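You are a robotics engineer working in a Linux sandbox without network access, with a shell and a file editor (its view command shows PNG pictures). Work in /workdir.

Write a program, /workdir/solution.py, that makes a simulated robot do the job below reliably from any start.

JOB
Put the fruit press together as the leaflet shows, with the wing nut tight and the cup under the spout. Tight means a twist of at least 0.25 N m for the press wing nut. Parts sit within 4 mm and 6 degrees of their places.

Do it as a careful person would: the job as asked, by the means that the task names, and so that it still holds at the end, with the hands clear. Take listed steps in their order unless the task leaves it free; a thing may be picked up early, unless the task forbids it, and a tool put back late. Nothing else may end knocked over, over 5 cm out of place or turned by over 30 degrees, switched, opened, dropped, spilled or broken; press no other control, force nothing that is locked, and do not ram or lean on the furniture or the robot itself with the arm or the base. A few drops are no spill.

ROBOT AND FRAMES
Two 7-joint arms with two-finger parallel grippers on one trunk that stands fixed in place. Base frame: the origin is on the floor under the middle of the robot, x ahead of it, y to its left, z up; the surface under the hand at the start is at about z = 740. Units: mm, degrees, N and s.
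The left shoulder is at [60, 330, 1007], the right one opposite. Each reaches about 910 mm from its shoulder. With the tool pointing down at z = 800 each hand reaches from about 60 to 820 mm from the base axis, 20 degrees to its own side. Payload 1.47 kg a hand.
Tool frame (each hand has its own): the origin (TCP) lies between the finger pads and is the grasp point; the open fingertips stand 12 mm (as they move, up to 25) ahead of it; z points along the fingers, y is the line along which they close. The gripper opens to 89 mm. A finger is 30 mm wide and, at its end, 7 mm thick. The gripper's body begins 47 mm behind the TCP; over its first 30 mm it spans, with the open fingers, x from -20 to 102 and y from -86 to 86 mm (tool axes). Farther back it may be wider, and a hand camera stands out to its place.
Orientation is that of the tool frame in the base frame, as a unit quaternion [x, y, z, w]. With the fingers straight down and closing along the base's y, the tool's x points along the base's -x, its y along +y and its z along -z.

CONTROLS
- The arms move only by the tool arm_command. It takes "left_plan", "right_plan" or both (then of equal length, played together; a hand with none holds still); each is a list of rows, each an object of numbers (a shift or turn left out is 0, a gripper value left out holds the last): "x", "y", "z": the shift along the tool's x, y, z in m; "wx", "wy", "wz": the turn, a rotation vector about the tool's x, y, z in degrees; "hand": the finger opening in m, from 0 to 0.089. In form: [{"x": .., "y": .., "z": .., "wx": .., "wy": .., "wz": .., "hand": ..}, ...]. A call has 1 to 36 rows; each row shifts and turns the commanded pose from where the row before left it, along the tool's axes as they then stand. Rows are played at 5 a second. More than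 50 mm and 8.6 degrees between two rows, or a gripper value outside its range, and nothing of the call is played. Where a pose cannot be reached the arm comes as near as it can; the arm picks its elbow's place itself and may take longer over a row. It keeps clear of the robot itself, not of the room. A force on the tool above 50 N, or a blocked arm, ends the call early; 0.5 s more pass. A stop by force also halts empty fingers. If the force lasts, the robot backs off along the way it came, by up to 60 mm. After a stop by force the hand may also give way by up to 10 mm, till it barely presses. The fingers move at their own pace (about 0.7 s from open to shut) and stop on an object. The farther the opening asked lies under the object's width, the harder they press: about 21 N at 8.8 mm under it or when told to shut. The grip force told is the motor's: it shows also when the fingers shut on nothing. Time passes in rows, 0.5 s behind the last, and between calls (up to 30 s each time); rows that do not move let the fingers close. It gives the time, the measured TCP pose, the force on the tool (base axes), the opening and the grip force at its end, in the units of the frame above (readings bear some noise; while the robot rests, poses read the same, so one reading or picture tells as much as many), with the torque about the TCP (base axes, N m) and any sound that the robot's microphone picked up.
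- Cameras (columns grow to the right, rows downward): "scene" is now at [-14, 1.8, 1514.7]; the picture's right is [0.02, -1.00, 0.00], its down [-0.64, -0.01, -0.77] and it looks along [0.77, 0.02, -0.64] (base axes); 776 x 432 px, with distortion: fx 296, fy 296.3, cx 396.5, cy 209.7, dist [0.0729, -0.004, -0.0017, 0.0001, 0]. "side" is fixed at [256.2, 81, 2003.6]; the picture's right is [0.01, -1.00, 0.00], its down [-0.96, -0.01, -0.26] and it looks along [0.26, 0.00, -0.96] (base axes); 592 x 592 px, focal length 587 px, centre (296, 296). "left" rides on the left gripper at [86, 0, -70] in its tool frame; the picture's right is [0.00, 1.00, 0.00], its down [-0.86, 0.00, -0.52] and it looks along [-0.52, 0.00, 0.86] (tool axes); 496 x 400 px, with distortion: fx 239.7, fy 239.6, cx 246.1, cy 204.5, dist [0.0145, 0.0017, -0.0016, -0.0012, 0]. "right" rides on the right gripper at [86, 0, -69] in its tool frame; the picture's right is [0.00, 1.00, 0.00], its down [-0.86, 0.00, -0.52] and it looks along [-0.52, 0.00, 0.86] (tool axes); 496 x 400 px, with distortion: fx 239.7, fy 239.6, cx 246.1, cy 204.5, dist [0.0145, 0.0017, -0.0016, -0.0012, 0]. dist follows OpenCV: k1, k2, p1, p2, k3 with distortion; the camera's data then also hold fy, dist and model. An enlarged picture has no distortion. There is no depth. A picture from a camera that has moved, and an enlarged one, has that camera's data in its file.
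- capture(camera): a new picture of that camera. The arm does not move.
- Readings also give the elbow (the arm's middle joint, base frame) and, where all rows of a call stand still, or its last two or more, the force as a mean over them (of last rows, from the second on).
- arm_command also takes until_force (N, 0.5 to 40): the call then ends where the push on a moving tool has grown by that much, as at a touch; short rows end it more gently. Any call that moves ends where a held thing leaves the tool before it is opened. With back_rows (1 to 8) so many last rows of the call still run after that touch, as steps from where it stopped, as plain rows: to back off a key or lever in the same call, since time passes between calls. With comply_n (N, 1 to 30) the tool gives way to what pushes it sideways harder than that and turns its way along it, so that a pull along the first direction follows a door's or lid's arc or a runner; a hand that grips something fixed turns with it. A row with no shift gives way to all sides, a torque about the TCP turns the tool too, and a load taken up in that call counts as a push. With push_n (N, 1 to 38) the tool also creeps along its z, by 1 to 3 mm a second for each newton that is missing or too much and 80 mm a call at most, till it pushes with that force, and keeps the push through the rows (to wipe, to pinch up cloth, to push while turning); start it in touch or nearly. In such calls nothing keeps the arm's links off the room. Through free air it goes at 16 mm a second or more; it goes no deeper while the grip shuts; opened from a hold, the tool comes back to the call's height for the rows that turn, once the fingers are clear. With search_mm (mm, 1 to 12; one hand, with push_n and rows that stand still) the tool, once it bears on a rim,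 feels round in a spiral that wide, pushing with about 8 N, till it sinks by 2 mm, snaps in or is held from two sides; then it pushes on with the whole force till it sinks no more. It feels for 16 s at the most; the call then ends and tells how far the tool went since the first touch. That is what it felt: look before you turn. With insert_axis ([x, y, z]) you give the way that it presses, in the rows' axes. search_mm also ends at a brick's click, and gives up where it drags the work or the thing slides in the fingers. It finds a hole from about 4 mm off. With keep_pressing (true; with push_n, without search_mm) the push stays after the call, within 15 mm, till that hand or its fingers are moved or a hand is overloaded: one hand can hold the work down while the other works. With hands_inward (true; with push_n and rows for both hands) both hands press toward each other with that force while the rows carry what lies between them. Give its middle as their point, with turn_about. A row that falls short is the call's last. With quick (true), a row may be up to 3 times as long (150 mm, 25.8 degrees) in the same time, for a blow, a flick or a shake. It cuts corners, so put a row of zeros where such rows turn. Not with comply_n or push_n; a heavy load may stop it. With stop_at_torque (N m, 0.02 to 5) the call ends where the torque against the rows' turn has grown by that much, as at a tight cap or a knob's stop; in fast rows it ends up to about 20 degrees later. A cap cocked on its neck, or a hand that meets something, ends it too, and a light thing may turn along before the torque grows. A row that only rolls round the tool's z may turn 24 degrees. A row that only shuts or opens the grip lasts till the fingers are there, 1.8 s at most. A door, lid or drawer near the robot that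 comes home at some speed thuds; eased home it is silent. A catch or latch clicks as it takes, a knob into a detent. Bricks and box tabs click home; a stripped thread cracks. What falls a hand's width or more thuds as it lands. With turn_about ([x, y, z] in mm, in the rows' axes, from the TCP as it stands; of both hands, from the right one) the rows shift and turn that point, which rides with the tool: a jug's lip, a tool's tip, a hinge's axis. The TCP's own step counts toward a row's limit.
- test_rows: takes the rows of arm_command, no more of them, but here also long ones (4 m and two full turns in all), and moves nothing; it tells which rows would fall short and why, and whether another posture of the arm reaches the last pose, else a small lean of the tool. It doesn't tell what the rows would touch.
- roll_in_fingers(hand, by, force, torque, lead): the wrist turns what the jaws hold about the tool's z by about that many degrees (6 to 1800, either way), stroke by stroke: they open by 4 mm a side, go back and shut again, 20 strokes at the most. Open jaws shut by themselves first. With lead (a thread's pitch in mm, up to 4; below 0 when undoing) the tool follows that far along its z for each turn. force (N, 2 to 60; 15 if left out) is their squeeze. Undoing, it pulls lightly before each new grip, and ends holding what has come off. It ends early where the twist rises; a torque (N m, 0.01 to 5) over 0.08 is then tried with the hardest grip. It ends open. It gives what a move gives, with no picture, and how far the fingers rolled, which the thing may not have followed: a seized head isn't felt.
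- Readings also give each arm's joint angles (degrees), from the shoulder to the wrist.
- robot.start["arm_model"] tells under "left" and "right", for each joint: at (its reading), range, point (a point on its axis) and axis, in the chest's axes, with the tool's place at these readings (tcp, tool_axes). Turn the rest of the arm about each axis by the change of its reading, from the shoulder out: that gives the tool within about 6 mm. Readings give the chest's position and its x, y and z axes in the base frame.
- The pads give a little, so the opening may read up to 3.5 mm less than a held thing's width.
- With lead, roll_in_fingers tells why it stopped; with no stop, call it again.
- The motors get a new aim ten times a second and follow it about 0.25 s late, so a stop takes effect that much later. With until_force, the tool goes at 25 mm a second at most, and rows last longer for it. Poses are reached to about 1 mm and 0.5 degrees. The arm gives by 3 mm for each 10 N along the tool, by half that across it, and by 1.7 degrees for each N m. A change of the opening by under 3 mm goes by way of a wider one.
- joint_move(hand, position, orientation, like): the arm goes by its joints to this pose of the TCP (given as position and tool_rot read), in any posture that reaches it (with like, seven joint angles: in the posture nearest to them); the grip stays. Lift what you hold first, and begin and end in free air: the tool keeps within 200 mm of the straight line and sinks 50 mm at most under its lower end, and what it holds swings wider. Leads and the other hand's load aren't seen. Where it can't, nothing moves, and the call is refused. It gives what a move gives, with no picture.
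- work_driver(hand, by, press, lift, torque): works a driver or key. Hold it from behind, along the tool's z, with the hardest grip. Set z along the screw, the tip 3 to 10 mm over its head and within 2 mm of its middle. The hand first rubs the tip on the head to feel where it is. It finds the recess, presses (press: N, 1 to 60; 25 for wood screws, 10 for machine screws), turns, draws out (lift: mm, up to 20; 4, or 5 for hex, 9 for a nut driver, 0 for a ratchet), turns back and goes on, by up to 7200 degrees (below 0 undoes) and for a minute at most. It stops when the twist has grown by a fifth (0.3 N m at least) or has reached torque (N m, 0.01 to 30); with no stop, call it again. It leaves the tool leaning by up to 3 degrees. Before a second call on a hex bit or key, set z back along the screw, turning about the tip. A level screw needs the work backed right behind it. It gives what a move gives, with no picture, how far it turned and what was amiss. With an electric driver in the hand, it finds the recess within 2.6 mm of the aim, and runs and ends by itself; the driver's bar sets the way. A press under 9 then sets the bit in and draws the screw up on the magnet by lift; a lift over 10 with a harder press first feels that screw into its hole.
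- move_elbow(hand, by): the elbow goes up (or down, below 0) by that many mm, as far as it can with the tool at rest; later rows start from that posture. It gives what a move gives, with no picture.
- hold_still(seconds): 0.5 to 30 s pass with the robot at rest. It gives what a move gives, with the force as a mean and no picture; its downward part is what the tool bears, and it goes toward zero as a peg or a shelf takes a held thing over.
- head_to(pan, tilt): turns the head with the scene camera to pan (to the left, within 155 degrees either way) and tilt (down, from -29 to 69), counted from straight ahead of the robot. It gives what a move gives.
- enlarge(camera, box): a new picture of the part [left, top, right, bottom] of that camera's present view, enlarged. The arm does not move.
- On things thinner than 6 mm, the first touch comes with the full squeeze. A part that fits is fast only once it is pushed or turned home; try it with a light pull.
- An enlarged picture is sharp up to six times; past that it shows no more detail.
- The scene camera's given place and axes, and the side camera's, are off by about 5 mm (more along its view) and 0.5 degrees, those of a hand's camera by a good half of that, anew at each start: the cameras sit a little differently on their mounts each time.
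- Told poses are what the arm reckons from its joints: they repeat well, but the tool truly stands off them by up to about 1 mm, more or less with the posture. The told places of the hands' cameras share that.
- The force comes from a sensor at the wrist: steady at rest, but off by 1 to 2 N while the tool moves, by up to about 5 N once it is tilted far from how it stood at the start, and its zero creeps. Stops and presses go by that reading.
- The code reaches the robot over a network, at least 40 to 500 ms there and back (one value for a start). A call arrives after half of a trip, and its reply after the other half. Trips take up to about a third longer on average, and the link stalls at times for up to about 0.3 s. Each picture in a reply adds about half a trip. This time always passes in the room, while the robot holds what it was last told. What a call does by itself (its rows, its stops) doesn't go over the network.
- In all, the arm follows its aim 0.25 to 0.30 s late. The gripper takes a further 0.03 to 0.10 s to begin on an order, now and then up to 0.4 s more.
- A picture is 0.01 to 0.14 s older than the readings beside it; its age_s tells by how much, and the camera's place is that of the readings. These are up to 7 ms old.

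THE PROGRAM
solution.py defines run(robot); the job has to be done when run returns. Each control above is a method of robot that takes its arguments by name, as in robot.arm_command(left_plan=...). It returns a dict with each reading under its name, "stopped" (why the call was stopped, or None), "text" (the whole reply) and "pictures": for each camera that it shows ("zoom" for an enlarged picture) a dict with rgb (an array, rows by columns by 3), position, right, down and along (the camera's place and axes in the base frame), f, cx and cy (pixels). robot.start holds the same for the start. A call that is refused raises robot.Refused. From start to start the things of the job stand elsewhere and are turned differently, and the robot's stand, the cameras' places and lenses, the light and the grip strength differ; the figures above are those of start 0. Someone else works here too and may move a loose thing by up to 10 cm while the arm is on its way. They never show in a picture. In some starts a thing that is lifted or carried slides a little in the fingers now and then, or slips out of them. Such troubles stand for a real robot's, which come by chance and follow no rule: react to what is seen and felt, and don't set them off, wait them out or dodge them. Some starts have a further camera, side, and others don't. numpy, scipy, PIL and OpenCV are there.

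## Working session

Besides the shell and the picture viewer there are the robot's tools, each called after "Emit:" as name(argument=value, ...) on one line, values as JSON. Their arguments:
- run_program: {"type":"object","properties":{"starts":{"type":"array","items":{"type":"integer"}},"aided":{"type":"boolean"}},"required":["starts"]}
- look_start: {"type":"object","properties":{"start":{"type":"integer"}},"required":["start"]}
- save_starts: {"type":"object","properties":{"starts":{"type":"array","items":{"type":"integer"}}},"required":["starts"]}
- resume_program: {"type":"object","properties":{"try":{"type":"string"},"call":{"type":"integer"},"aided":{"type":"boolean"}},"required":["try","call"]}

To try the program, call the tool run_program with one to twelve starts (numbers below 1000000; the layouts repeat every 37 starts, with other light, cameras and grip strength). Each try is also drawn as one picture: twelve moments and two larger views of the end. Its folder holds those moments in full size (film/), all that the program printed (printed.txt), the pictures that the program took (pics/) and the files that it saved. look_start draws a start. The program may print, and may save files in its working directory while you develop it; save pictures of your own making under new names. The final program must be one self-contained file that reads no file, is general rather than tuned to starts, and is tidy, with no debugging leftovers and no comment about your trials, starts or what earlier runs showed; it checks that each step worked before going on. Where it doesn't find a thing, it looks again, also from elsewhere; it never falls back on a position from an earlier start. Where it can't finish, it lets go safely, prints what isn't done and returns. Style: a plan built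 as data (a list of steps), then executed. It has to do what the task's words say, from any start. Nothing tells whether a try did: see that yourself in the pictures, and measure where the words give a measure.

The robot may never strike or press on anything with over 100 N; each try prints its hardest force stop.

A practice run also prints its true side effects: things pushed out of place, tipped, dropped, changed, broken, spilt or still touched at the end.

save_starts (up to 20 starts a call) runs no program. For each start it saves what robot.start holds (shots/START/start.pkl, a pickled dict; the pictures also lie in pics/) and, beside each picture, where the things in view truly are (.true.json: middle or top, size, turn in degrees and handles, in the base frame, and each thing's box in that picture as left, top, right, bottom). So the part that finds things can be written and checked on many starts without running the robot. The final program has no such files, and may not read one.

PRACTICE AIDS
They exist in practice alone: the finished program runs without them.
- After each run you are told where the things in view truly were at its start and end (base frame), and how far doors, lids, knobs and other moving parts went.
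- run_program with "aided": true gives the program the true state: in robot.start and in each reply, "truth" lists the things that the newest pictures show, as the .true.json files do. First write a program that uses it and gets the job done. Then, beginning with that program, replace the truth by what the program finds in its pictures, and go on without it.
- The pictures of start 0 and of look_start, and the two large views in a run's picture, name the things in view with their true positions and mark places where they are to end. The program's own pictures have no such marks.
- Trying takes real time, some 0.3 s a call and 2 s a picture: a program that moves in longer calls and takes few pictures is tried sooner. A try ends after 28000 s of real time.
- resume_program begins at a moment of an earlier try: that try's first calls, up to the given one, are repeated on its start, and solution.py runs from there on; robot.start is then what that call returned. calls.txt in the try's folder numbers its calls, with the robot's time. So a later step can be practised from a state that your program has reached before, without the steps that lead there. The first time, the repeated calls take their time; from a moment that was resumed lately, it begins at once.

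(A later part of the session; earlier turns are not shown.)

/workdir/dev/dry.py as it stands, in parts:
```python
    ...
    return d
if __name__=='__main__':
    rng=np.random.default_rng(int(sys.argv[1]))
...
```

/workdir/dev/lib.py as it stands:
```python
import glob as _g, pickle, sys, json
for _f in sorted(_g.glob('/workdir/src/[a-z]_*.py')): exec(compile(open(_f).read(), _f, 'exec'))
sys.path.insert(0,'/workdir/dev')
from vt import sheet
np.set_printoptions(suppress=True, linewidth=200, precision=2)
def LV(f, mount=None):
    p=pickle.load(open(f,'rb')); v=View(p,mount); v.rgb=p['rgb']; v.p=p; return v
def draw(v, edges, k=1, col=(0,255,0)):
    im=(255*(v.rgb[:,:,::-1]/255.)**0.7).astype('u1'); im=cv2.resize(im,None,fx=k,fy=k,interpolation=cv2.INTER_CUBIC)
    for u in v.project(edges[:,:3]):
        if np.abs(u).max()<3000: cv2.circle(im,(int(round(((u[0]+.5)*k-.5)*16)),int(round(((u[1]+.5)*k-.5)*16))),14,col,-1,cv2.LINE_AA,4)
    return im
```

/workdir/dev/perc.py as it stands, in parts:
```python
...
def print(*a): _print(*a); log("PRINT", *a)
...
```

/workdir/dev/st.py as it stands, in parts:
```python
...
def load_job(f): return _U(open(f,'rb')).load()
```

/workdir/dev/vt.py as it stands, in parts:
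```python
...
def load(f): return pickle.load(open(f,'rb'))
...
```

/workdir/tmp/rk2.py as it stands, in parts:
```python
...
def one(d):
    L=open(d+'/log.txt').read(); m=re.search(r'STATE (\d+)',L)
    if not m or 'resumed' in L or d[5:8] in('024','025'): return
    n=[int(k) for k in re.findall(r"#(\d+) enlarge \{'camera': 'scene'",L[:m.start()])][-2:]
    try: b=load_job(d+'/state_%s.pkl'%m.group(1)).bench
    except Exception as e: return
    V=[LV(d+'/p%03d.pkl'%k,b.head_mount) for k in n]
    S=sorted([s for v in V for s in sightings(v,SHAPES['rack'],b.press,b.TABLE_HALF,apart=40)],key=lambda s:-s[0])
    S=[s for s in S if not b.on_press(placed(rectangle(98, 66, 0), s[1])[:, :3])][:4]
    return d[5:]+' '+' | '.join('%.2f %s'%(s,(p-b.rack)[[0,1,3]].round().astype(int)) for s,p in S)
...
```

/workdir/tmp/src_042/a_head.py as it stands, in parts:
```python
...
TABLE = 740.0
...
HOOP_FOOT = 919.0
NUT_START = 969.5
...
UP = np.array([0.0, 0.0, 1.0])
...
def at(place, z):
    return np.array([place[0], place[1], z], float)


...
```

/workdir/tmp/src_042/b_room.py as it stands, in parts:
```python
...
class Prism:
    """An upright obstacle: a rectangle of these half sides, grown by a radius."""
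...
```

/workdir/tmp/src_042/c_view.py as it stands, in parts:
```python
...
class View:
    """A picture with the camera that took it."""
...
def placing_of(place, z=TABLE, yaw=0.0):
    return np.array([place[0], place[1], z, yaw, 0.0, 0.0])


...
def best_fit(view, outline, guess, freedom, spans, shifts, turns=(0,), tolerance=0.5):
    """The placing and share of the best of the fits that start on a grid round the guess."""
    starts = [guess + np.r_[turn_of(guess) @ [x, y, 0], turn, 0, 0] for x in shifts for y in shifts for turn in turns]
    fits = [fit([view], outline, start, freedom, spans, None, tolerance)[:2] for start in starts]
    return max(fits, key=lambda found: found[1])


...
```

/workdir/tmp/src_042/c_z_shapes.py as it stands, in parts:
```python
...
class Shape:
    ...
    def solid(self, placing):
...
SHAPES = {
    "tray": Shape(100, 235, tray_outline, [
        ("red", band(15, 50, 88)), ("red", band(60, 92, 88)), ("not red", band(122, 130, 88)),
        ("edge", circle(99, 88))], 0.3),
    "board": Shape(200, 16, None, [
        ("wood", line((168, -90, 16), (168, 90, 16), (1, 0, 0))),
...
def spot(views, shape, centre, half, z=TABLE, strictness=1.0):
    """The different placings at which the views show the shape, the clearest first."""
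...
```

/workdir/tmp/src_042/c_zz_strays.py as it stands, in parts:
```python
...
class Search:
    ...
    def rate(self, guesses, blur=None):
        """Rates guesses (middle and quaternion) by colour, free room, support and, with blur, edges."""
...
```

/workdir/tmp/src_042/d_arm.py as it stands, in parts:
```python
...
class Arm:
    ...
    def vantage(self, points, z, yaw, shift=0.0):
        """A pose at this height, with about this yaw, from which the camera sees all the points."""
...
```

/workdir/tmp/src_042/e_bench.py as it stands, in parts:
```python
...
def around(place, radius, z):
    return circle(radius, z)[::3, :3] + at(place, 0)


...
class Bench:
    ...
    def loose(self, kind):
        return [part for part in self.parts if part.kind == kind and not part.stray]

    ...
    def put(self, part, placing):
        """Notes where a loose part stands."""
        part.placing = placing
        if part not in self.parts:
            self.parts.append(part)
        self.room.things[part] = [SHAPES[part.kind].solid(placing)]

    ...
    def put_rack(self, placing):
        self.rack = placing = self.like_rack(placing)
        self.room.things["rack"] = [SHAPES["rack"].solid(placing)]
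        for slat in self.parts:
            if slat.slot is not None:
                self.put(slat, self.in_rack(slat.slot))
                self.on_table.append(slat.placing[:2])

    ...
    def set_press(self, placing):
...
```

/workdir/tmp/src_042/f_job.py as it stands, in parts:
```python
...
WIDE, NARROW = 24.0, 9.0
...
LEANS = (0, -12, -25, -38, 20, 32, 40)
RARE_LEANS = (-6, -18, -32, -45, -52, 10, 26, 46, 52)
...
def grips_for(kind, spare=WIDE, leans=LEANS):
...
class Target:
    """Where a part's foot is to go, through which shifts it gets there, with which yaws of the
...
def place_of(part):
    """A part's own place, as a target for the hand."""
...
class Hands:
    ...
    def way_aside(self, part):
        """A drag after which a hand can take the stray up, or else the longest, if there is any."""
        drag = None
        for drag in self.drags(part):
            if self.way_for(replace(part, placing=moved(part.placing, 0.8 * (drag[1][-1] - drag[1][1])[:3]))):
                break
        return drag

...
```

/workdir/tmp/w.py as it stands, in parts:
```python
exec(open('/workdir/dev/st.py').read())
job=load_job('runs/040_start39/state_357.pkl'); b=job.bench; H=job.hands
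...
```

View /workdir/tmp/s1.png

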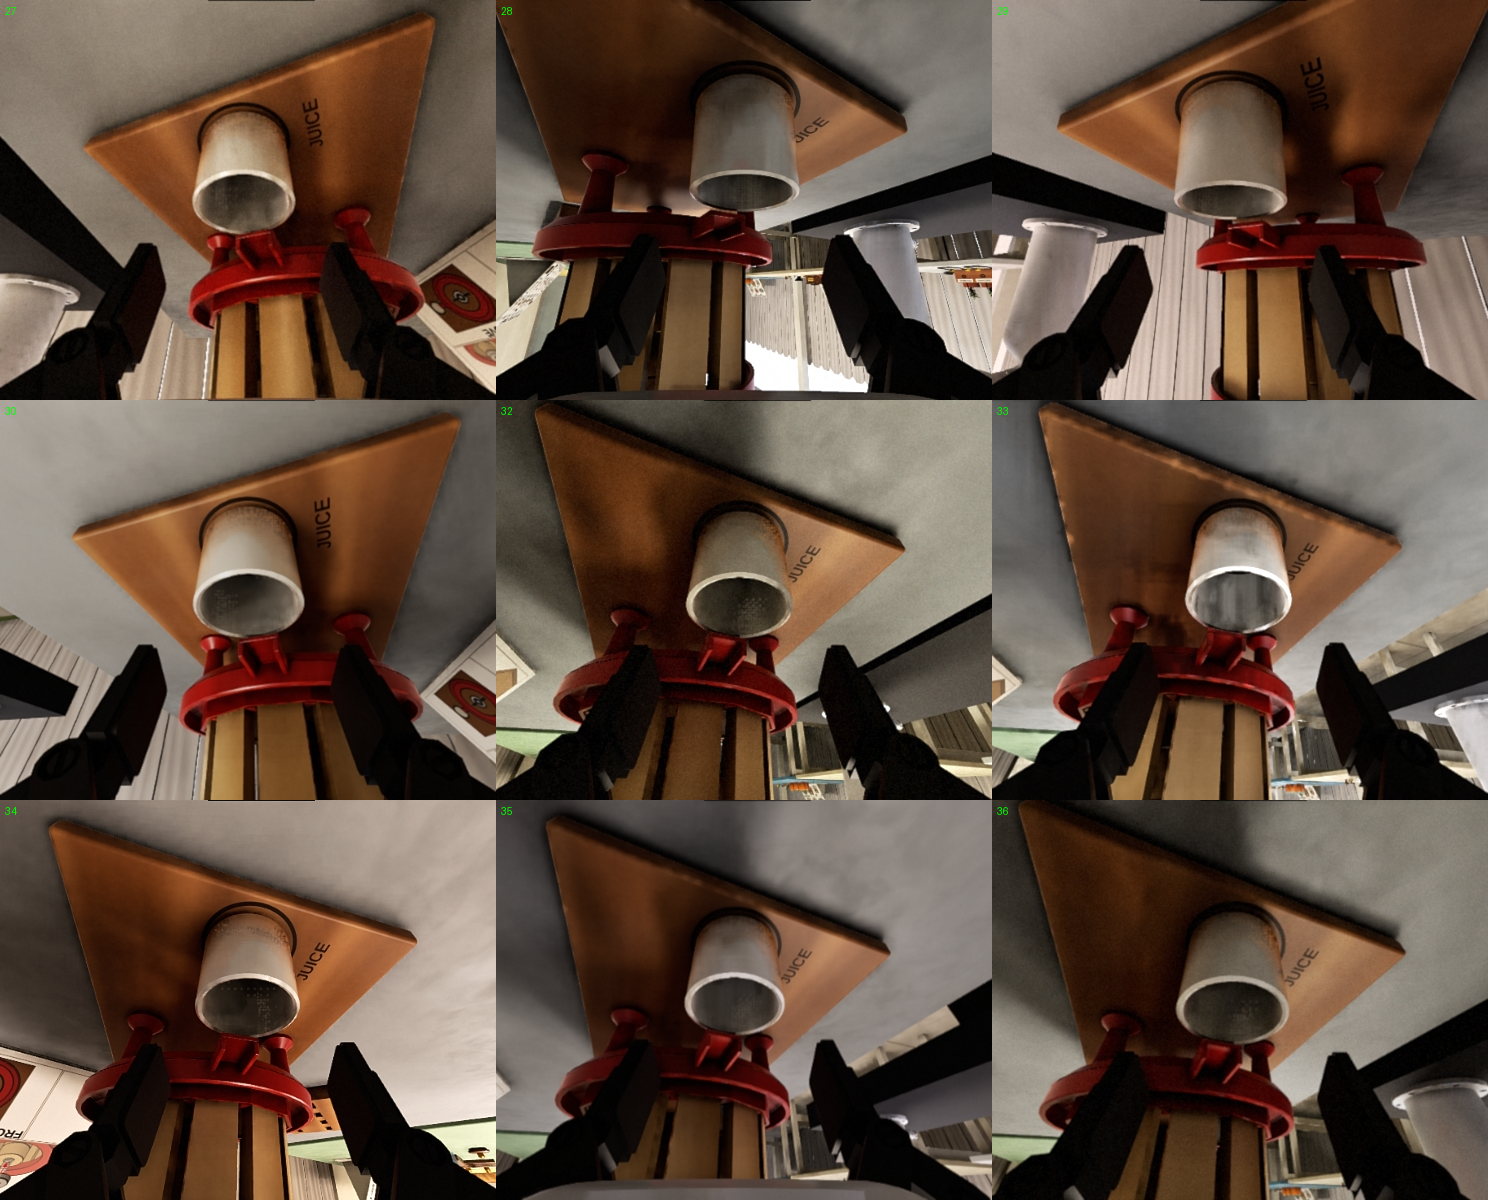

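View /workdir/tmp/s2.png

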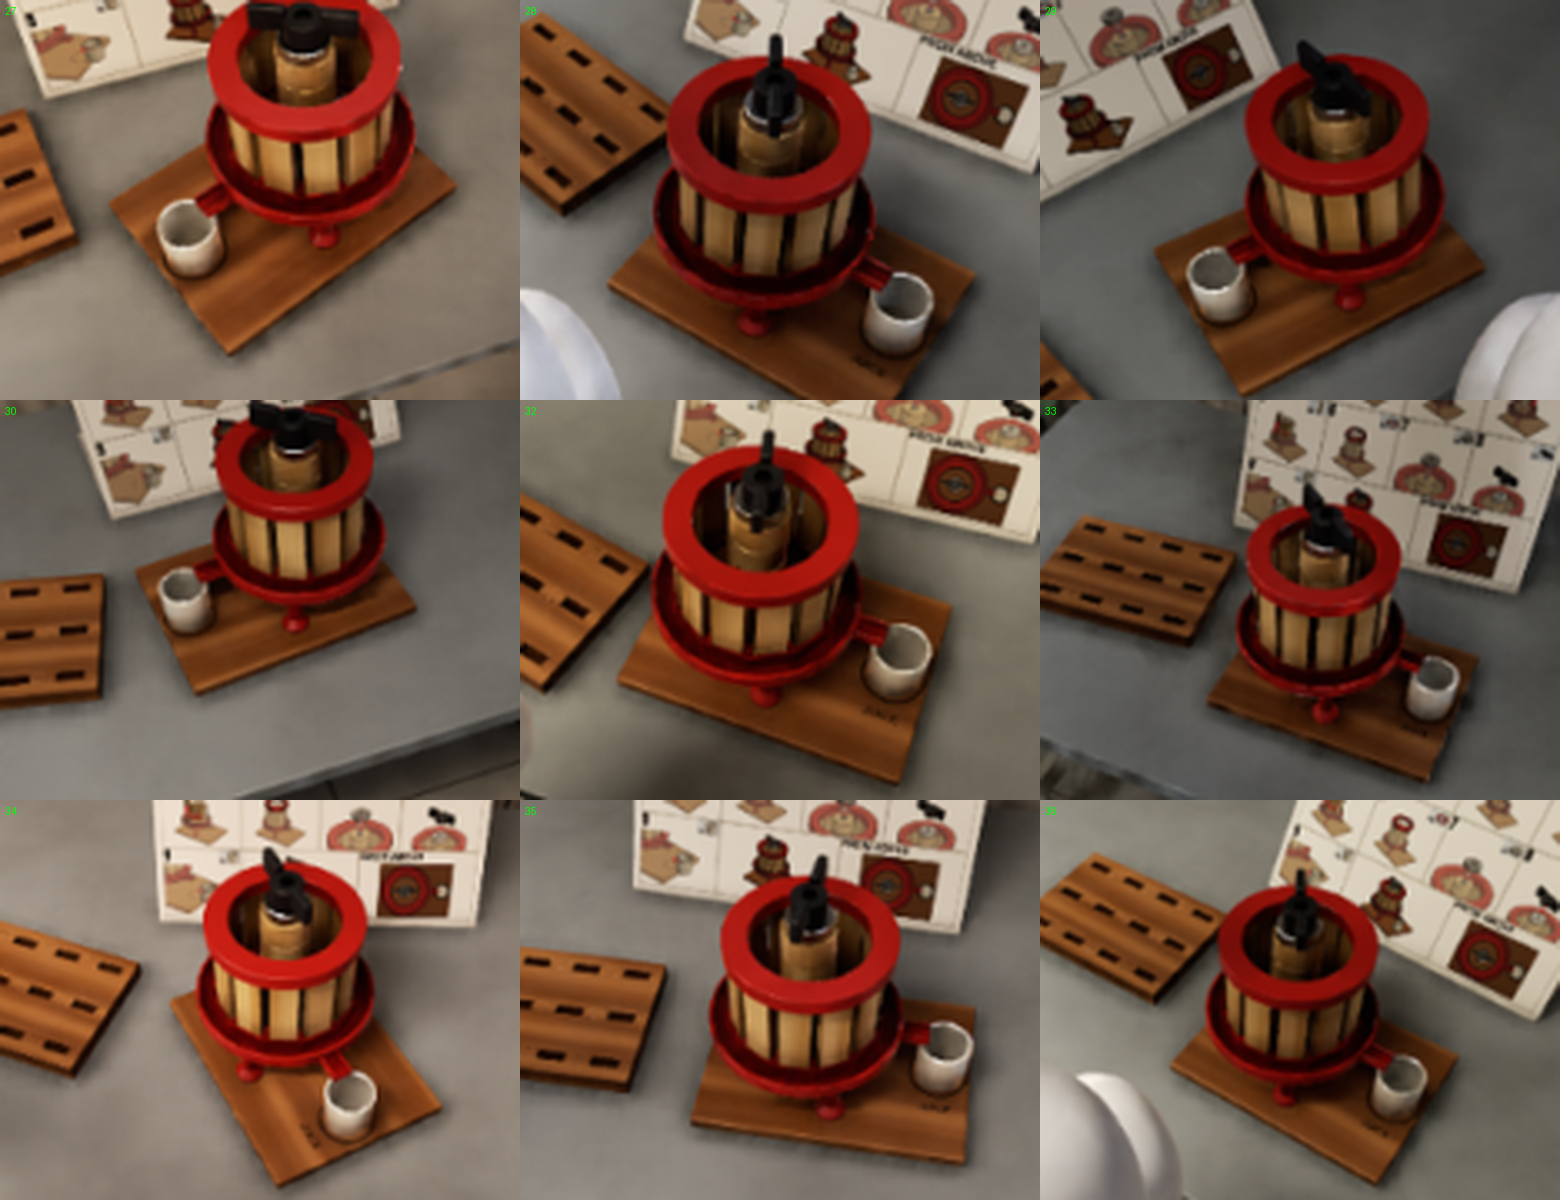

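```bash
cd /workdir && cat dev/st.py; ls runs/042_start31/pics | grep png | head -24 | tr '\n' ' '; echo; grep -n 'enlarge\|capture' runs/042_start31/calls.txt | head -14; sed -n '280,330p' runs/042_start31/calls.txt | tr '\n' '|'; cat runs/042_start31/pics/$(ls runs/042_start31/pics | grep json | sed -n 12p)
```

```text
# exec: load_job(statefile) gives a Job offline
exec(open('/workdir/dev/lib.py').read())
class _U(pickle.Unpickler):
    def find_class(s,m,n): return globals()[n] if m=='sol' else super().find_class(m,n)
def load_job(f): return _U(open(f,'rb')).load()
000_left.png 000_right.png 000_scene.png 000_side.png 007_scene.png 008_zoom.png 012_zoom.png 014_zoom.png 018_zoom.png 025_zoom.png 027_zoom.png 030_zoom.png 035_scene.png 036_zoom.png 037_zoom.png 041_zoom.png 048_zoom.png 050_right.png 063_zoom.png 065_right.png 077_zoom.png 080_right.png 094_zoom.png 097_left.png 
5:5 10.6 s capture
6:6 11.3 s enlarge
9:9 17.5 s enlarge
11:11 22.0 s enlarge
14:14 27.7 s enlarge
19:19 38.8 s enlarge
21:21 42.6 s enlarge
23:23 47.5 s enlarge
27:27 55.5 s capture
28:28 56.7 s enlarge
29:29 57.2 s enlarge
32:32 70.3 s enlarge
37:37 83.9 s enlarge
39:39 86.6 s capture
280 719.1 s arm_command|281 720.3 s arm_command|282 721.6 s arm_command|283 729.6 s arm_command|284 729.8 s enlarge|285 734.8 s arm_command|286 735.0 s capture|287 739.2 s arm_command|288 740.5 s move_elbow|289 740.7 s capture|290 744.9 s arm_command|291 746.5 s move_elbow|292 746.8 s capture|293 760.3 s arm_command|294 760.6 s capture|295 764.8 s arm_command|296 765.0 s capture|297 769.2 s arm_command|298 769.5 s capture|299 783.3 s arm_command|300 785.3 s move_elbow|301 785.5 s capture|302 789.7 s arm_command|303 790.0 s capture|304 794.1 s arm_command|305 795.5 s move_elbow|306 795.8 s capture|307 810.1 s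 arm_command|308 811.7 s move_elbow|309 812.0 s capture|310 816.1 s arm_command|311 817.5 s move_elbow|312 817.8 s capture|313 822.0 s arm_command|314 823.5 s move_elbow|315 823.8 s capture|316 839.5 s arm_command|317 840.9 s arm_command|318 842.4 s move_elbow|319 842.7 s capture|320 846.9 s arm_command|321 848.3 s move_elbow|322 848.5 s capture|323 852.7 s arm_command|324 854.4 s move_elbow|325 854.6 s capture|326 868.6 s arm_command|327 870.5 s move_elbow|328 870.8 s enlarge|329 875.0 s arm_command|330 876.2 s move_elbow|{"position": [309.4, 242.5, 1090.2], "right": [0.1003, 0.9949, -0.0033], "down": [0.8513, -0.0841, 0.518], "along": [0.515, -0.0548, -0.8555], "f": 467.0, "cx": 195.7, "cy": 322.9, "age_s": 0.024}
```

```bash
cd /workdir && cat src/c_z_shapes.py src/c_zz_strays.py
```

```text
# ---------------------------------------------------------------------------- the things

@dataclass
class Shape:
    """A thing's size and looks: an outline to measure it by, marks (layer, points) to find it by."""
    radius: float
    height: float
    outline: Callable
    marks: list
    least_score: float
    yaws: Sequence = (0.0,)
    half: tuple = (0.0, 0.0)

    def extent(self, placing):
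        """Points on the thing's outside."""
        rims = [rectangle(*self.half, z, corner=0, spacing=8) if any(self.half) else circle(self.radius, z)[::2]
                for z in np.linspace(0, self.height, 2 + int(self.height // 50))]
        return placed(np.vstack(rims), placing)[:, :3]

    def solid(self, placing):
        if np.any(placing[4:]):
            points = self.extent(placing)
            middle, sides, yaw = cv2.minAreaRect(points[:, :2].astype(np.float32))
            return Prism(middle, points[:, 2].max(), half=np.divide(sides, 2), yaw=yaw)
        radius = 0.0 if any(self.half) else self.radius
        return Prism(placing, placing[2] + self.height, radius, self.half, placing[3])


def drum(radius, low, high, eye, shade=ANY):
    """The edges of an upright cylinder; the shade is that of its silhouette."""
    top = circle(radius, high, shade)
    return np.vstack([averted(top, eye), facing(circle(radius, low, shade), eye),
                      facing(circle(radius - 0.4, high, DARKER), eye)])


def plate_outline(eye):
    return np.vstack([drum(57, 0, 15, eye, GREYER), circle(25.2, 40), circle(7.4, 40, LIGHTER, 1.5)])


def spacer_outline(eye):
    return np.vstack([drum(26, 0, 30, eye, GREYER), circle(7.2, 28, LIGHTER, 1.5)])


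def hoop_outline(eye):
    inner_top, inner_foot = circle(58, 14.5, REDDER), circle(58, 0, REDDER)
    return np.vstack([drum(83, 0, 14.5, eye, GREYER), facing(inner_top, eye), averted(inner_foot, eye)])


def washer_outline(eye):
    return np.vstack([circle(22.9, 11.3), circle(9, 12.3, spacing=1.5)])


def cup_outline(eye):
    return np.vstack([circle(27.2, 52, DARKER), circle(23.5, 52, LIGHTER)])


def mark_outline(eye):
    """The black ring on the board that marks the cup's place."""
    return np.vstack([circle(28.8, 0, DARKER), circle(30.6, 0, LIGHTER)])


def nut_outline(eye):
    hub, foot = circle(16.4, 24.3, LIGHTER, 2), circle(16.4, 0, LIGHTER, 2)
    edges = [averted(hub[np.abs(hub[:, 1]) > 9], eye), facing(foot[np.abs(foot[:, 1]) > 9], eye),
             circle(7.1, 24.3, LIGHTER, 1.5)]
    for z, seen in ((30.5, averted), (8.7, facing)):
        wings = rectangle(45.5, 4.5, z, LIGHTER, end_spacing=1.5)
        edges.append(seen(wings[np.abs(wings[:, 0]) > 20], eye))
    return np.vstack(edges)


def slat_outline(eye):
    sides = [line((14.5 * u, 5 * v, 60), (14.5 * u, 5 * v, 110), unit(np.array([u, v, 0.0])), spacing=5)
             for u in (1, -1) for v in (1, -1) if (u * eye[0] > 14.5) != (v * eye[1] > 5)]
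    chamfer = rectangle(14.5, 5, 113.5, corner=1.5, spacing=2.5, end_spacing=0.9)
    chamfer = chamfer[dot(chamfer[:, 6:9] + UP, unit(eye - chamfer[:, :3])) > 0.25]
    return np.vstack([rectangle(13, 3.5, 115, corner=1.5, spacing=2.5, end_spacing=0.5), chamfer, *sides])


def rack_outline(eye, slots=()):
    """The rack with the tops of the slats that stand in these slots."""
    top = rectangle(14.5, 5, 114.5, DARKER, corner=2, spacing=4, end_spacing=2)
    return np.vstack([averted(rectangle(120.8, 88.5, 19, GREYER), eye), facing(rectangle(120.8, 88.5, 0, GREYER), eye),
                      *(top + np.r_[slot, np.zeros(9)] for slot in slots)])


def ring_outline(eye):
    """The ring of pockets, the tray's rim and the spindle's tip, with the foot on the table."""
    side = np.vstack([line((79.6, -17, 94.2), (79.6, 17, 94.2), (1, 0, 0), DARKER),
                      line((60.35, -12, 94.2), (60.35, 12, 94.2), (1, 0, 0), LIGHTER)])
    return np.vstack([*(placed(side, placing_of((0, 0), 0, 30 * k)) for k in range(12)),
                      circle(4.9, SPINDLE_TOP - TABLE, DARKER)])


def tray_outline(eye):
    return np.vstack([ring_outline(eye), averted(circle(100, 88.3, GREYER), eye)])


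def leaflet_edges(grow, shade=ANY):
    heights = np.linspace(20, 240, 5)
    sides = [line((0.577 * z - 4, s * (211 + grow), z), (0.577 * z + 4, s * (211 + grow), z), (0, s, 0), shade)
             for z in heights for s in (1, -1)]
    ends = [line((0.577 * z, -200, z), (0.577 * z, 200, z), (s, 0, 0), shade, 25)
            for z, s in ((2 - grow, -1), (260 + grow, 1))]
    return np.vstack(sides + ends)


WING = line((20, 0, 24), (40, 0, 24), (0, 1, 0))
NUT_PLAN = nut_outline(1000 * UP) * [1, 1, 0, *[1] * 9] + [0, 0, 24, *[0] * 9]
BOARD_CENTRE = placing_of((37.5, 0), 0)
SHAPES = {
    "tray": Shape(100, 235, tray_outline, [
        ("red", band(15, 50, 88)), ("red", band(60, 92, 88)), ("not red", band(122, 130, 88)),
        ("edge", circle(99, 88))], 0.3),
    "board": Shape(200, 16, None, [
        ("wood", line((168, -90, 16), (168, 90, 16), (1, 0, 0))),
        ("not wood", placed(rectangle(152, 115, 16), BOARD_CENTRE)),
        ("edge", placed(rectangle(142.5, 105, 16), BOARD_CENTRE))], 0.05, range(0, 360, 2)),
    "plate": Shape(57, 40, plate_outline, [
        ("wood", band(10, 50, 15)), ("not pale", band(10, 50, 15)), ("not wood", band(70, 76, 15)),
        ("edge", np.vstack([circle(57, 15), circle(25, 40), circle(7.5, 40)]))], 0.28),
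    "spacer": Shape(26, 30, spacer_outline, [
        ("pale", band(12, 22, 30)), ("not bright", band(0, 4, 30)),
        ("edge", circle(26, 30)), ("edge", circle(8, 30))], 0.52),
    "hoop": Shape(83, 15, hoop_outline, [
        ("red", band(62, 79, 15)), ("not red", band(5, 38, 15)),
        ("edge", np.vstack([circle(83, 15), circle(58, 15)]))], 0.4),
    "washer": Shape(22.5, 12, washer_outline, [
        ("grey", band(10, 21, 12)), ("not dark", band(12, 19, 12)),
        ("edge", circle(22.3, 12)), ("edge", circle(8, 12))], 0.36),
    "cup": Shape(27, 52, cup_outline, [
        ("grey", band(5, 25, 52)), ("bright", circle(25.5, 52)),
        ("edge", np.vstack([circle(28, 52), circle(23, 52)]))], 0.55),
    "mark": Shape(31, 0, mark_outline, [
        ("dark", circle(29.7, 0)), ("not dark", circle(24, 0)), ("wood", circle(24, 0))], 0.15),
    "nut": Shape(46, 32, nut_outline, [
        ("dark", band(4, 13, 24)), ("grey", band(4, 13, 24)),
        ("dark", WING), ("dark", placed(WING, placing_of((0, 0), 0, 180))),
        ("not dark", rectangle(58, 36, 24)), ("edge", NUT_PLAN)], 0.38, range(0, 180, 10), (46, 17)),
    "slat": Shape(15, 115, slat_outline, [], 1.0, half=(14.5, 5)),
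    "rack": Shape(150, 22, rack_outline, [
        ("wood", np.vstack([rectangle(110, 78, 19), rectangle(60, 40, 19)])),
        ("not wood", rectangle(138, 106, 19)), ("edge", rectangle(121, 88.5, 19))],
        0.12, range(0, 180, 3), (121, 89)),
    "leaflet": Shape(230, 260, None, [
        ("bright", leaflet_edges(-8)), ("grey", leaflet_edges(-8)), ("not bright", leaflet_edges(10))],
        0.5, range(-21, 22, 3)),
}


def spot(views, shape, centre, half, z=TABLE, strictness=1.0):
    """The different placings at which the views show the shape, the clearest first."""
    found = []
    seen = [sighting for view in views for sighting in sightings(view, shape, centre, half, z, strictness)]
    for _, placing in sorted(seen, key=lambda sighting: -sighting[0]):
        if all(length(placing[:2] - other[:2]) > 1.5 * shape.radius for other in found):
            found.append(placing)
    return found


# ---------------------------------------------------------------------------- fallen parts

def block(half_x, half_y, low, high):
    """A block's edge points, one a row: point, tangent and the normals of the two faces."""
    half, axes, rows = np.array([half_x, half_y, (high - low) / 2]), np.eye(3), []
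    for along, first, second in ((0, 1, 2), (1, 2, 0), (2, 0, 1)):
        for a, b in itertools.product((axes[first], -axes[first]), (axes[second], -axes[second])):
            count = math.ceil(half[along] / 5)
            for share in (2 * np.arange(count) + 1) / count - 1:
                point = (a + b + share * axes[along]) * half + (low + high) / 2 * UP
                rows.append([*point, *axes[along], *a, *b])
    return np.array(rows)


def cylinder(radius, low, high):
    """The same for a cylinder or, with a radius below 0, for a hole."""
    rows, sign = [], np.sign(radius)
    for angle in range(0, 360, 15 if abs(radius) > 12 else 30):
        out, edge = sign * heading(angle), abs(radius) * heading(angle)
        rows += [[*edge + z * UP, *heading(angle + 90), *out, *way * UP] for z, way in ((low, -1), (high, 1))]
        if radius > 0 and high - low > 20:
            rows += [[*edge + z * UP, *UP, *heading(angle - 7.5), *heading(angle + 7.5)]
                     for z in np.linspace(low, high, 5)[1:-1]]
    return np.array(rows)


def rings(radius, *heights):
    return np.vstack([radius * heading(np.arange(0, 360, 36)) + z * UP for z in heights])


@dataclass
class Body:
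    """How a part looks in any attitude: its colour, points just inside it, and its edges."""
    colour: str
    inside: np.ndarray
    edges: np.ndarray
    reversible: bool = False

    def rim(self, eyes, creases=False):
        """For eyes in the part's own frame: which edges lie between a seen and a hidden face, or
        (with creases) between two seen faces that are square to each other."""
        points, first, second = self.edges[:, :3], self.edges[:, 6:9], self.edges[:, 9:]
        first_seen, second_seen = eyes @ first.T > dot(points, first), eyes @ second.T > dot(points, second)
        deep_in_hole = (dot(points, first) < 0) & first_seen
        creased = creases & first_seen & second_seen & (dot(first, second) < 0.5)
        return ((first_seen != second_seen) | creased) & ~deep_in_hole

    def outline(self, eye, up):
        """The edges that an eye sees, less those of the underside, which lie in shadow."""
        lit = np.minimum(self.edges[:, 6:9] @ up, self.edges[:, 9:] @ up) > -0.8
        edges = self.edges[self.rim(eye, creases=True) & lit]
        across = unit(np.cross(edges[:, 3:6], edges[:, :3] - eye))
        return np.c_[edges[:, :6], across, np.zeros_like(across)]

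    def fit(self, views, guess):
        """The placing that suits the views best, and the share of the edges found there."""
        def outline(eye):
            edges = self.outline(eye @ turn_of(attitude) + middle, UP @ turn_of(attitude))
            return placed(edges - np.r_[middle, np.zeros(9)], attitude)

        middle, attitude = self.inside.mean(0), guess * [0, 0, 0, 1, 1, 1]
        starts = [np.r_[guess[:3] + turn_of(guess) @ middle + rise * UP, 0, 0, 0] for rise in (0, -8, 6)]
        fits = [fit(views, outline, start, (3, 3, 4, 4, 4, 4), spans)
                for start in starts for spans in ((3, 1.5, 0.8), (6, 4, 2, 1, 0.8))]
        found, share, _ = max(fits, key=lambda result: result[1])
        turn = Rotation.from_matrix(turn_of(found) @ turn_of(guess))
        return np.r_[found[:3] - turn.apply(middle), turn.as_euler("ZYX", degrees=True)], share

    def attitudes(self, placing):
        """The placings that look like this one, the most upright first."""
        turn = Rotation.from_matrix(turn_of(placing) * [1, -1, -1])
        top = placing[:3] + turn_of(placing) @ UP * self.edges[:, 2].max()
        placings = [placing, np.r_[top, turn.as_euler("ZYX", degrees=True)]][:1 + self.reversible]
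        return sorted(placings, key=lambda each: length(upright(each)[1]))


WINGS = block(45.5, 4.5, 8.7, 30.5)
BODIES = {
    "slat": Body("pale", np.array([(x, 0, z) for x in (-11, 0, 11) for z in np.linspace(4, 111, 8)]),
                 block(14.5, 5, 0, 115), True),
    "spacer": Body("pale", rings(21, 5, 25), np.vstack([cylinder(26, 0, 30), cylinder(-7.2, 0, 30)]), True),
    "plate": Body("wood", np.vstack([rings(51, 6), rings(19, 35)]),
                  np.vstack([cylinder(57, 0, 15), cylinder(25, 40, 40)[1::2], cylinder(-7.4, 0, 40)])),
    "hoop": Body("red", np.vstack([rings(64, 6), rings(77, 6)]),
                 np.vstack([cylinder(83, 0, 14.5), cylinder(-58, 0, 14.5)])),
    "washer": Body("grey", rings(17, 6), np.vstack([cylinder(22.7, 0, 11.5), cylinder(-8, 0, 12)]), True),
    "cup": Body("grey", rings(23, 5, 47), np.vstack([cylinder(27, 0, 52), cylinder(-23.5, 52, 52)[1::2]])),
    "nut": Body("dark", np.array([*rings(12, 4), *((x, 0, z) for x in (-40, -26, 26, 40) for z in (14, 26))]),
                np.vstack([cylinder(16.4, 0, 24.3), WINGS[np.abs(WINGS[:, 0]) > 18]])),
}


class Evidence:
    """Rates many placings of a body at once against one view, which may show known parts too."""
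    BLURS = (3.0, 1.5, 0.8)

    def __init__(self, view, body, known):
        self.view, self.body = view, body
        unknown = np.ones(view.image.shape[:2], np.float32)
        for points in known:
            cv2.fillConvexPoly(unknown, cv2.convexHull(view.project(points).round().astype(np.int32)), 0.0)
        colour = layers_of(view.image, 70)[body.colour]
        self.colour = cv2.GaussianBlur(np.minimum(colour, 0.5 + unknown), (0, 0), 1.0)
        self.edges = {}
        for blur in self.BLURS:
            layers = layers_of(view.image, 70, blur, 0.03 / blur ** 2)
            self.edges[blur] = np.dstack([layers["square"], layers["skew"]])

    def sample(self, layer, pixels, outside):
        cells = np.clip(pixels.round().astype(int), 0, self.view.size - 1)
        values = layer[cells[..., 1], cells[..., 0]]
        values[np.abs(cells - pixels).max(-1) > 1] = outside
        return values

    def coloured(self, points):
        return self.sample(self.colour, self.view.project(points), 0.4)

    def outlined(self, feet, turns, blur):
        rim = self.body.rim(np.einsum("ni,nij->nj", self.view.eye - feet, turns))
        which, edge = np.nonzero(rim)
        points, tangents = (np.einsum("nij,nj->ni", turns[which], self.body.edges[edge, k:k + 3]) for k in (0, 3))
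        pixels = self.view.project(points + feet[which])
        across, down = (self.view.project(points + feet[which] + tangents) - pixels).T
        double = 2 * np.arctan2(-down, across)
        match = dot(self.sample(self.edges[blur], pixels, 0.0), np.c_[np.cos(double), np.sin(double)])
        return np.bincount(which, np.maximum(match, -0.2), len(feet)) / rim.sum(1)


class Search:
    """Looks in several views for a part that lies in any attitude.

    Random guesses that have the part's colour in all views are improved step by step.
    """
    HOLLOW = ("tray", "rack")

    def __init__(self, views, body, room, known):
        self.body, self.room, self.middle = body, room, body.inside.mean(0)
        self.evidence = [Evidence(view, body, known) for view in views]
        self.random = np.random.default_rng(0)

    def gaps(self, points, ignore=()):
        gaps = self.room.clearance(points.reshape(-1, 1, 3), np.zeros(1), ("unseen", *ignore))
        return gaps.reshape(points.shape[:-1])

    def rate(self, guesses, blur=None):
        """Rates guesses (middle and quaternion) by colour, free room, support and, with blur, edges."""
        turns = Rotation.from_quat(guesses[:, 3:]).as_matrix()
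        feet = guesses[:, :3] - turns @ self.middle
        points = feet[:, None] + self.body.inside @ turns.transpose(0, 2, 1)
        free = self.gaps(points, self.HOLLOW)
        afloat = np.min([free, *(self.room.things[name][0].distance(points) for name in self.HOLLOW)], axis=(0, 2))
        scores = np.mean([each.coloured(points) for each in self.evidence], axis=(0, 2))
        scores *= (free > 0.5).mean(1) ** 2 * ramp(afloat, 30, 8)
        if not self.body.reversible:
            scores *= ramp(turns[:, 2, 2], -3, 0)
        if blur is not None:
            scores *= np.mean([each.outlined(feet, turns, blur) for each in self.evidence], axis=0)
        return scores

    def scatter(self, near, reach=170.0, count=60000):
        seeds = at(near, TABLE) + self.random.uniform((-reach, -reach, 4), (reach, reach, 240), (8 * count, 3))
        seeds = seeds[np.mean([each.coloured(seeds) for each in self.evidence], axis=0) > 0.6]
        seeds = np.vstack([seeds[(self.gaps(seeds, self.HOLLOW) > 0.5) & (self.gaps(seeds) < 30)], at(near, TABLE)])
        angles = np.c_[self.random.uniform(0, 360, count), 90 * self.random.integers(0, 2, (count, 2))]
        turns = Rotation.from_euler("ZYX", self.random.normal(angles, 8), degrees=True)
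        anchors = turns.apply(self.random.choice(self.body.inside, count) - self.middle)
        guesses = np.c_[self.random.choice(seeds, count) - anchors, turns.as_quat()]
        return guesses[np.argsort(-self.rate(guesses))[:count // 4]]

    def improve(self, guesses, blur, shift, rounds):
        scores, tries = self.rate(guesses, blur), 8
        swing = 60 / self.body.inside.std(0)[[2, 2, 0]].clip(20)
        for _ in range(rounds):
            trials = np.repeat(guesses, tries, axis=0)
            nudges = self.random.normal(0, shift * self.random.uniform(0.2, 1.2, (len(trials), 1)), (len(trials), 6))
            turns = Rotation.from_quat(trials[:, 3:]) * Rotation.from_rotvec(swing * nudges[:, 3:], degrees=True)
            trials = np.c_[trials[:, :3] + nudges[:, :3] * (0.7, 0.7, 1.2), turns.as_quat()]
            rated = self.rate(trials, blur)
            best = tries * np.arange(len(guesses)) + rated.reshape(-1, tries).argmax(1)
            guesses = np.where((rated[best] > scores)[:, None], trials[best], guesses)
            scores = np.maximum(rated[best], scores)
        return guesses

    def distinct(self, guesses, blur, count, cell=15.0, crowd=6):
        """The best guesses, with only a few from each neighbourhood."""
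        kept = guesses[:0]
        for guess in guesses[np.argsort(-self.rate(guesses, blur))]:
            if len(kept) < count and (length(kept[:, :3] - guess[:3]) < cell).sum() < crowd:
                kept = np.vstack([kept, guess])
        return kept

    def placings(self, near):
        """The likely placings near this place, the best first."""
        guesses = self.scatter(near)
        for blur, count, shift, rounds in zip(Evidence.BLURS, (500, 150, 40), (4.0, 2.0, 0.8), (14, 25, 40)):
            guesses = self.improve(self.distinct(guesses, blur, count), blur, shift, rounds)
        guesses = self.distinct(guesses, blur, 3, 25, 1)
        turns = Rotation.from_quat(guesses[:, 3:])
        placings = np.c_[guesses[:, :3] - turns.apply(self.middle), turns.as_euler("ZYX", degrees=True)]
        return placings[self.rate(guesses, blur) > 0.25]
```

```bash
cd /workdir && cat dev/lib.py; sed -n 1,60p src/c_view.py; cat runs/042_start31/pics/037_zoom.json; echo; cat runs/042_start31/pics/035_scene.json; ls runs/042_start31/pics | grep png | sed -n '68,100p' | tr '\n' ' '; python3 - <<'E'
from PIL import Image
fs=['036_zoom','037_zoom','041_zoom']
ims=[Image.open(f'runs/042_start31/pics/{f}.png').convert('RGB') for f in fs]
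print([i.size for i in ims])
W=sum(i.width for i in ims);H=max(i.height for i in ims)
im=Image.new('RGB',(W,H));x=0
for i in ims: im.paste(i,(x,0)); x+=i.width
im.save('tmp/s.png')
E
```

```text
import glob as _g, pickle, sys, json
for _f in sorted(_g.glob('/workdir/src/[a-z]_*.py')): exec(compile(open(_f).read(), _f, 'exec'))
sys.path.insert(0,'/workdir/dev')
from vt import sheet
np.set_printoptions(suppress=True, linewidth=200, precision=2)
def LV(f, mount=None):
    p=pickle.load(open(f,'rb')); v=View(p,mount); v.rgb=p['rgb']; v.p=p; return v
def draw(v, edges, k=1, col=(0,255,0)):
    im=(255*(v.rgb[:,:,::-1]/255.)**0.7).astype('u1'); im=cv2.resize(im,None,fx=k,fy=k,interpolation=cv2.INTER_CUBIC)
    for u in v.project(edges[:,:3]):
        if np.abs(u).max()<3000: cv2.circle(im,(int(round(((u[0]+.5)*k-.5)*16)),int(round(((u[1]+.5)*k-.5)*16))),14,col,-1,cv2.LINE_AA,4)
    return im

# ---------------------------------------------------------------------------- pictures

class View:
    """A picture with the camera that took it."""

    def __init__(self, picture, mount=None):
        self.image = np.log(np.ascontiguousarray(picture["rgb"], np.float32) + 12)
        self.size = np.array(self.image.shape[1::-1])
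        tint = (self.image - self.image.mean(-1, keepdims=True)).reshape(-1, 3)
        greyish = tint[length(tint) < 0.2]
        if len(greyish):
            self.image -= np.median(greyish, axis=0)
        self.focal = np.array([picture["f"], picture.get("fy", picture["f"])])
        self.centre = np.array([picture["cx"], picture["cy"]])
        self.distortion = picture.get("dist")
        axes = np.array([picture["right"], picture["down"], picture["along"]], float).T
        self.told = np.array(picture["position"], float), Rotation.from_matrix(axes).as_matrix()
        self.remount(np.zeros(6) if mount is None else mount)

    def remount(self, mount):
        """Corrects the told camera by a shift and a turn along its own axes."""
        eye, axes = self.told
        self.eye = eye + axes @ mount[:3]
        self.axes = axes @ Rotation.from_rotvec(mount[3:], degrees=True).as_matrix()

    def project(self, points):
        local = (points - self.eye) @ self.axes
        depth = np.maximum(local[..., 2], 1e-3)
        x, y = np.clip(local[..., 0] / depth, -3, 3), np.clip(local[..., 1] / depth, -3, 3)
        if self.distortion is not None:
            k1, k2, p1, p2 = self.distortion[:4]
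            r2 = x * x + y * y
            gain = 1 + k1 * r2 + k2 * r2 * r2
            x, y = (x * gain + 2 * p1 * x * y + p2 * (r2 + 2 * x * x),
                    y * gain + p1 * (r2 + 2 * y * y) + 2 * p2 * x * y)
        return np.stack([x, y], -1) * self.focal + self.centre

    def shows(self, points, border=2):
        pixels = self.project(points)
        return ((pixels >= border) & (pixels <= self.size - 1 - border)).all(-1)

    def grain(self, point):
        """The size of a pixel at that point."""
        return float(length(point - self.eye) / self.focal[0])

    def colours(self, points, blur=0.0):
        """Logarithmic, white-balanced colours at a grid of points."""
        pixels = self.project(points).astype(np.float32)
        image = cv2.GaussianBlur(self.image, (0, 0), blur) if blur > 0.5 else self.image
        return cv2.remap(image, pixels[..., 0], pixels[..., 1], cv2.INTER_LINEAR,
                         borderMode=cv2.BORDER_REPLICATE)

    def box_round(self, points):
        """A box for enlarge that holds these points."""
        pixels = np.clip(self.project(points), 0, self.size)
        half = self.size * np.clip((np.ptp(pixels, axis=0) / self.size).max(), 1 / 6, 1) / 2
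        middle = np.clip((pixels.max(0) + pixels.min(0)) / 2, half, self.size - half)
        return [int(round(edge)) for edge in (*(middle - half), *(middle + half))]

{"position": [-39.4, 39.6, 1492.6], "right": [0.5345, -0.8452, 0.0], "down": [-0.6929, -0.4382, -0.5726], "along": [0.484, 0.3061, -0.8198], "f": 447.1, "cx": 244.9, "cy": 79.1, "age_s": 0.036}
{"position": [-39.4, 39.6, 1492.6], "right": [0.5345, -0.8452, 0.0], "down": [-0.6929, -0.4382, -0.5726], "along": [0.484, 0.3061, -0.8198], "f": 265.2, "cx": 396.5, "cy": 209.7, "fy": 265.4, "dist": [0.0729, -0.004, -0.0017, 0.0001, 0], "model": "radial", "age_s": 0.037}110_zoom.png 1111_zoom.png 1121_left.png 1124_left.png 1127_left.png 1130_zoom.png 1132_zoom.png 1135_zoom.png 1138_left.png 1140_left.png 1142_left.png 1145_left.png 1147_left.png 1149_left.png 1152_left.png 1155_left.png 1158_left.png 1162_left.png 1165_left.png 1168_left.png 1171_zoom.png 1173_zoom.png 1176_zoom.png 1185_left.png 1187_left.png 1190_left.png 1193_zoom.png 1195_zoom.png 1198_zoom.png 1200_left.png 1202_left.png 1204_left.png 1207_left.png [(776, 436), (776, 436), (496, 394)]
```

View /workdir/tmp/s.png

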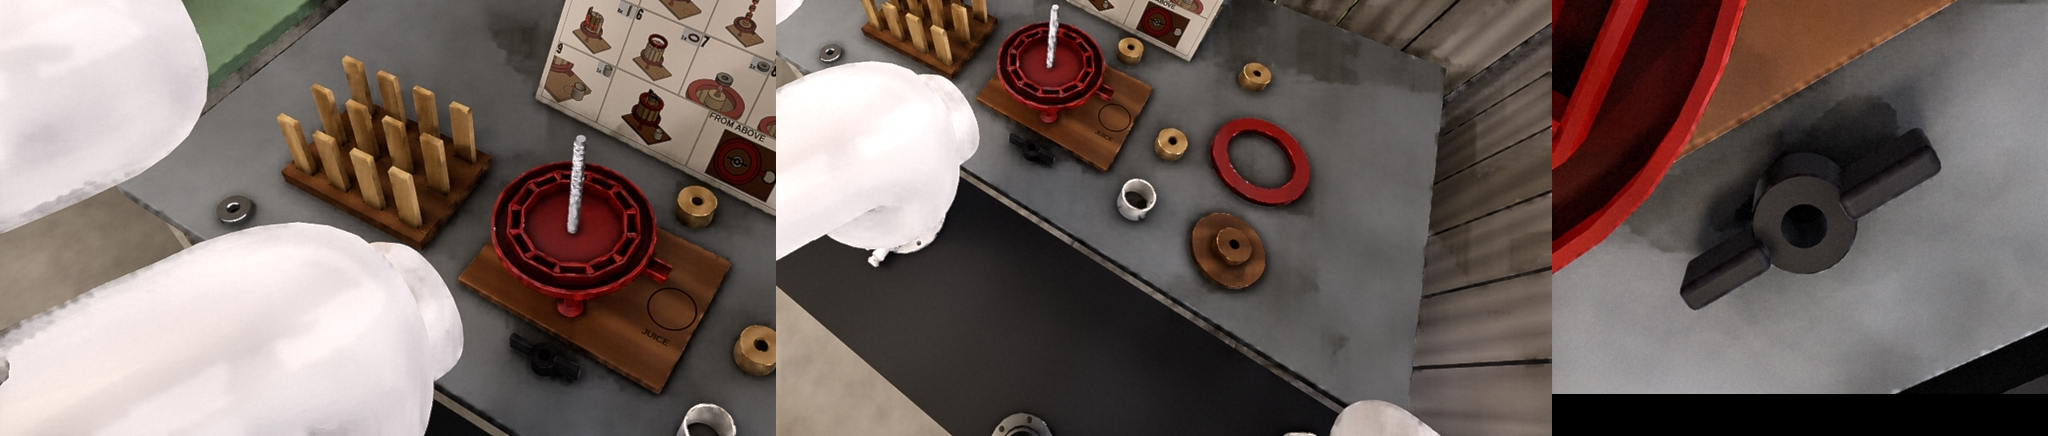

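```bash
cd /workdir && grep -n 'STATE\|==' runs/041_start1001/log.txt | tail -12; cat > tmp/n31.py <<'E'
exec(open('/workdir/dev/st.py').read())
from PIL import Image
import time, re
def PV(f):
    p=json.load(open(f+'.json')); p['rgb']=np.asarray(Image.open(f+'.png').convert('RGB')); return View(p)
def scene(press, nut, rack=None, cup=None):
    L=open('runs/041_start1001/log.txt').read()
    n=re.findall(r'STATE (\d+)\n== start the wing nut',L)[0]
    job=load_job(f'runs/041_start1001/state_{n}.pkl'); b=job.bench
    b.set_press(press)
    for a in b.arms: a.press=press
    b.room.things['stack']=[Prism(press,job.stack_top,26)]
    b.room.things['basket']=[SHAPES['hoop'].solid(placing_of(press,HOOP_FOOT))]
    if rack is not None: b.rack=None; b.put_rack(rack)
    b.put(b.loose('nut')[0],nut)
    if cup is not None: b.put(b.loose('cup')[0],cup)
    return job
if __name__=='__main__':
    v=PV('runs/042_start31/pics/041_zoom')
    g=spot([v],SHAPES['nut'],(265,230),60,strictness=.4)[0]
    nut,sh=best_fit(v,nut_outline,g,(3,3,0,6,0,0),(3,1.5,.8),np.linspace(-7,7,5),range(-12,13,6)); print('nut',nut,sh)
    cup=spot([PV('runs/042_start31/pics/037_zoom')],SHAPES['cup'],(280,20),100,strictness=.6)[0]; print('cup',cup)
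    job=scene(placing_of((410,260),TABLE,-90),nut,placing_of((406,559),TABLE,92),cup); b=job.bench; h=job.hands; part=b.loose('nut')[0]
    tgt=Target(at(b.press,NUT_START),[18*UP],ignore=('spindle','stack'),turn=-130)
    for basket in (True,False):
        if not basket: b.room.things['basket']=[]
        for skew in (0,-15,15,-25,25,-32,32):
            res=[]
            for arm in b.arms:
                for gr in grips_for('nut',NARROW,LEANS+RARE_LEANS):
                    gr=replace(gr,skew=skew); m,y=place_of(part).rate(arm,gr)
                    if m>0: res.append((round(m),arm.side,gr.lean,round(y),round(tgt.rate(arm,gr)[0])))
            print(basket,skew,sorted(res,reverse=True)[:5])
    job=scene(placing_of((410,260),TABLE,-90),nut,placing_of((406,559),TABLE,92),cup); b=job.bench; h=job.hands; part=b.loose('nut')[0]
    for arm in b.arms:
        try: print(arm.side,'vantage',arm.vantage(around(nut,64,767),772+106,90))
        except Trouble as e: print(e)
    t=time.time(); b.room.things.pop(part); a=h.way_aside(part); print('aside',a and (a[0].side,a[1]),time.time()-t)
E
timeout 200 python3 tmp/n31.py
```

```text
370:== fit the hoop over the slats
393:STATE 277
394:== put the washer on the spindle
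418:STATE 295
419:== start the wing nut
440:STATE 311
441:== tighten the wing nut
498:STATE 365
499:== slide the cup under the spout
522:STATE 382
523:== take the hands away
527:STATE 384
nut [270.78 210.41 740.    92.55   0.     0.  ] 0.8316831683168316
cup [282.  18. 740.   0.   0.   0.]
True 0 []
True -15 []
True 15 []
Traceback (most recent call last):
  File "/workdir/tmp/n31.py", line 32, in <module>
    if m>0: res.append((round(m),arm.side,gr.lean,round(y),round(tgt.rate(arm,gr)[0])))
                                                                 ~~~~~~~~^^^^^^^^
  File "/workdir/src/f_job.py", line 105, in rate
    yaws += (arm.unwound(poses) - poses)[:, 3]
numpy._core._exceptions._UFuncOutputCastingError: Cannot cast ufunc 'add' output from dtype('float64') to dtype('int64') with casting rule 'same_kind'
```

```bash
cd /workdir && sed -i 's/replace(gr,skew=skew)/replace(gr,skew=float(skew))/' tmp/n31.py && timeout 200 python3 tmp/n31.py
```

```text
nut [270.78 210.41 740.    92.55   0.     0.  ] 0.8316831683168316
cup [282.  18. 740.   0.   0.   0.]
True 0 []
True -15 []
True 15 []
True -25 [(12, 'left', 46, -112, 35), (11, 'left', 40, -112, 35), (10, 'left', -38, 68, 20), (9, 'left', 32, -112, 35), (9, 'left', -32, 68, 35)]
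True 25 []
True -32 [(14, 'left', 46, -119, 35), (13, 'left', 40, -119, 35), (12, 'left', -38, 61, 19), (3, 'left', -45, 61, -2), (1, 'left', 32, -119, 35)]
True 32 []
False 0 []
False -15 []
False 15 []
False -25 [(12, 'left', 46, -112, 35), (11, 'left', 40, -112, 35), (10, 'left', -38, 68, 20), (9, 'left', 32, -112, 35), (9, 'left', -32, 68, 35)]
False 25 []
False -32 [(14, 'left', 46, -119, 35), (13, 'left', 40, -119, 35), (12, 'left', -38, 61, 19), (3, 'left', -45, 61, -2), (1, 'left', 32, -119, 35)]
False 32 []
left vantage [270.78 210.41 918.    90.     0.     0.  ]
right vantage [259.88 182.46 878.    90.     0.     0.  ]
aside ('left', array([[ 255.87,  183.14,  807.01, -120.  ,   50.  ,    0.  ],
       [ 273.11,  212.99,  778.08, -120.  ,   50.  ,    0.  ],
       [ 249.56,  204.61,  778.08, -120.  ,   50.  ,    0.  ],
       [ 226.01,  196.22,  778.08, -120.  ,   50.  ,    0.  ]])) 0.8350756168365479
```

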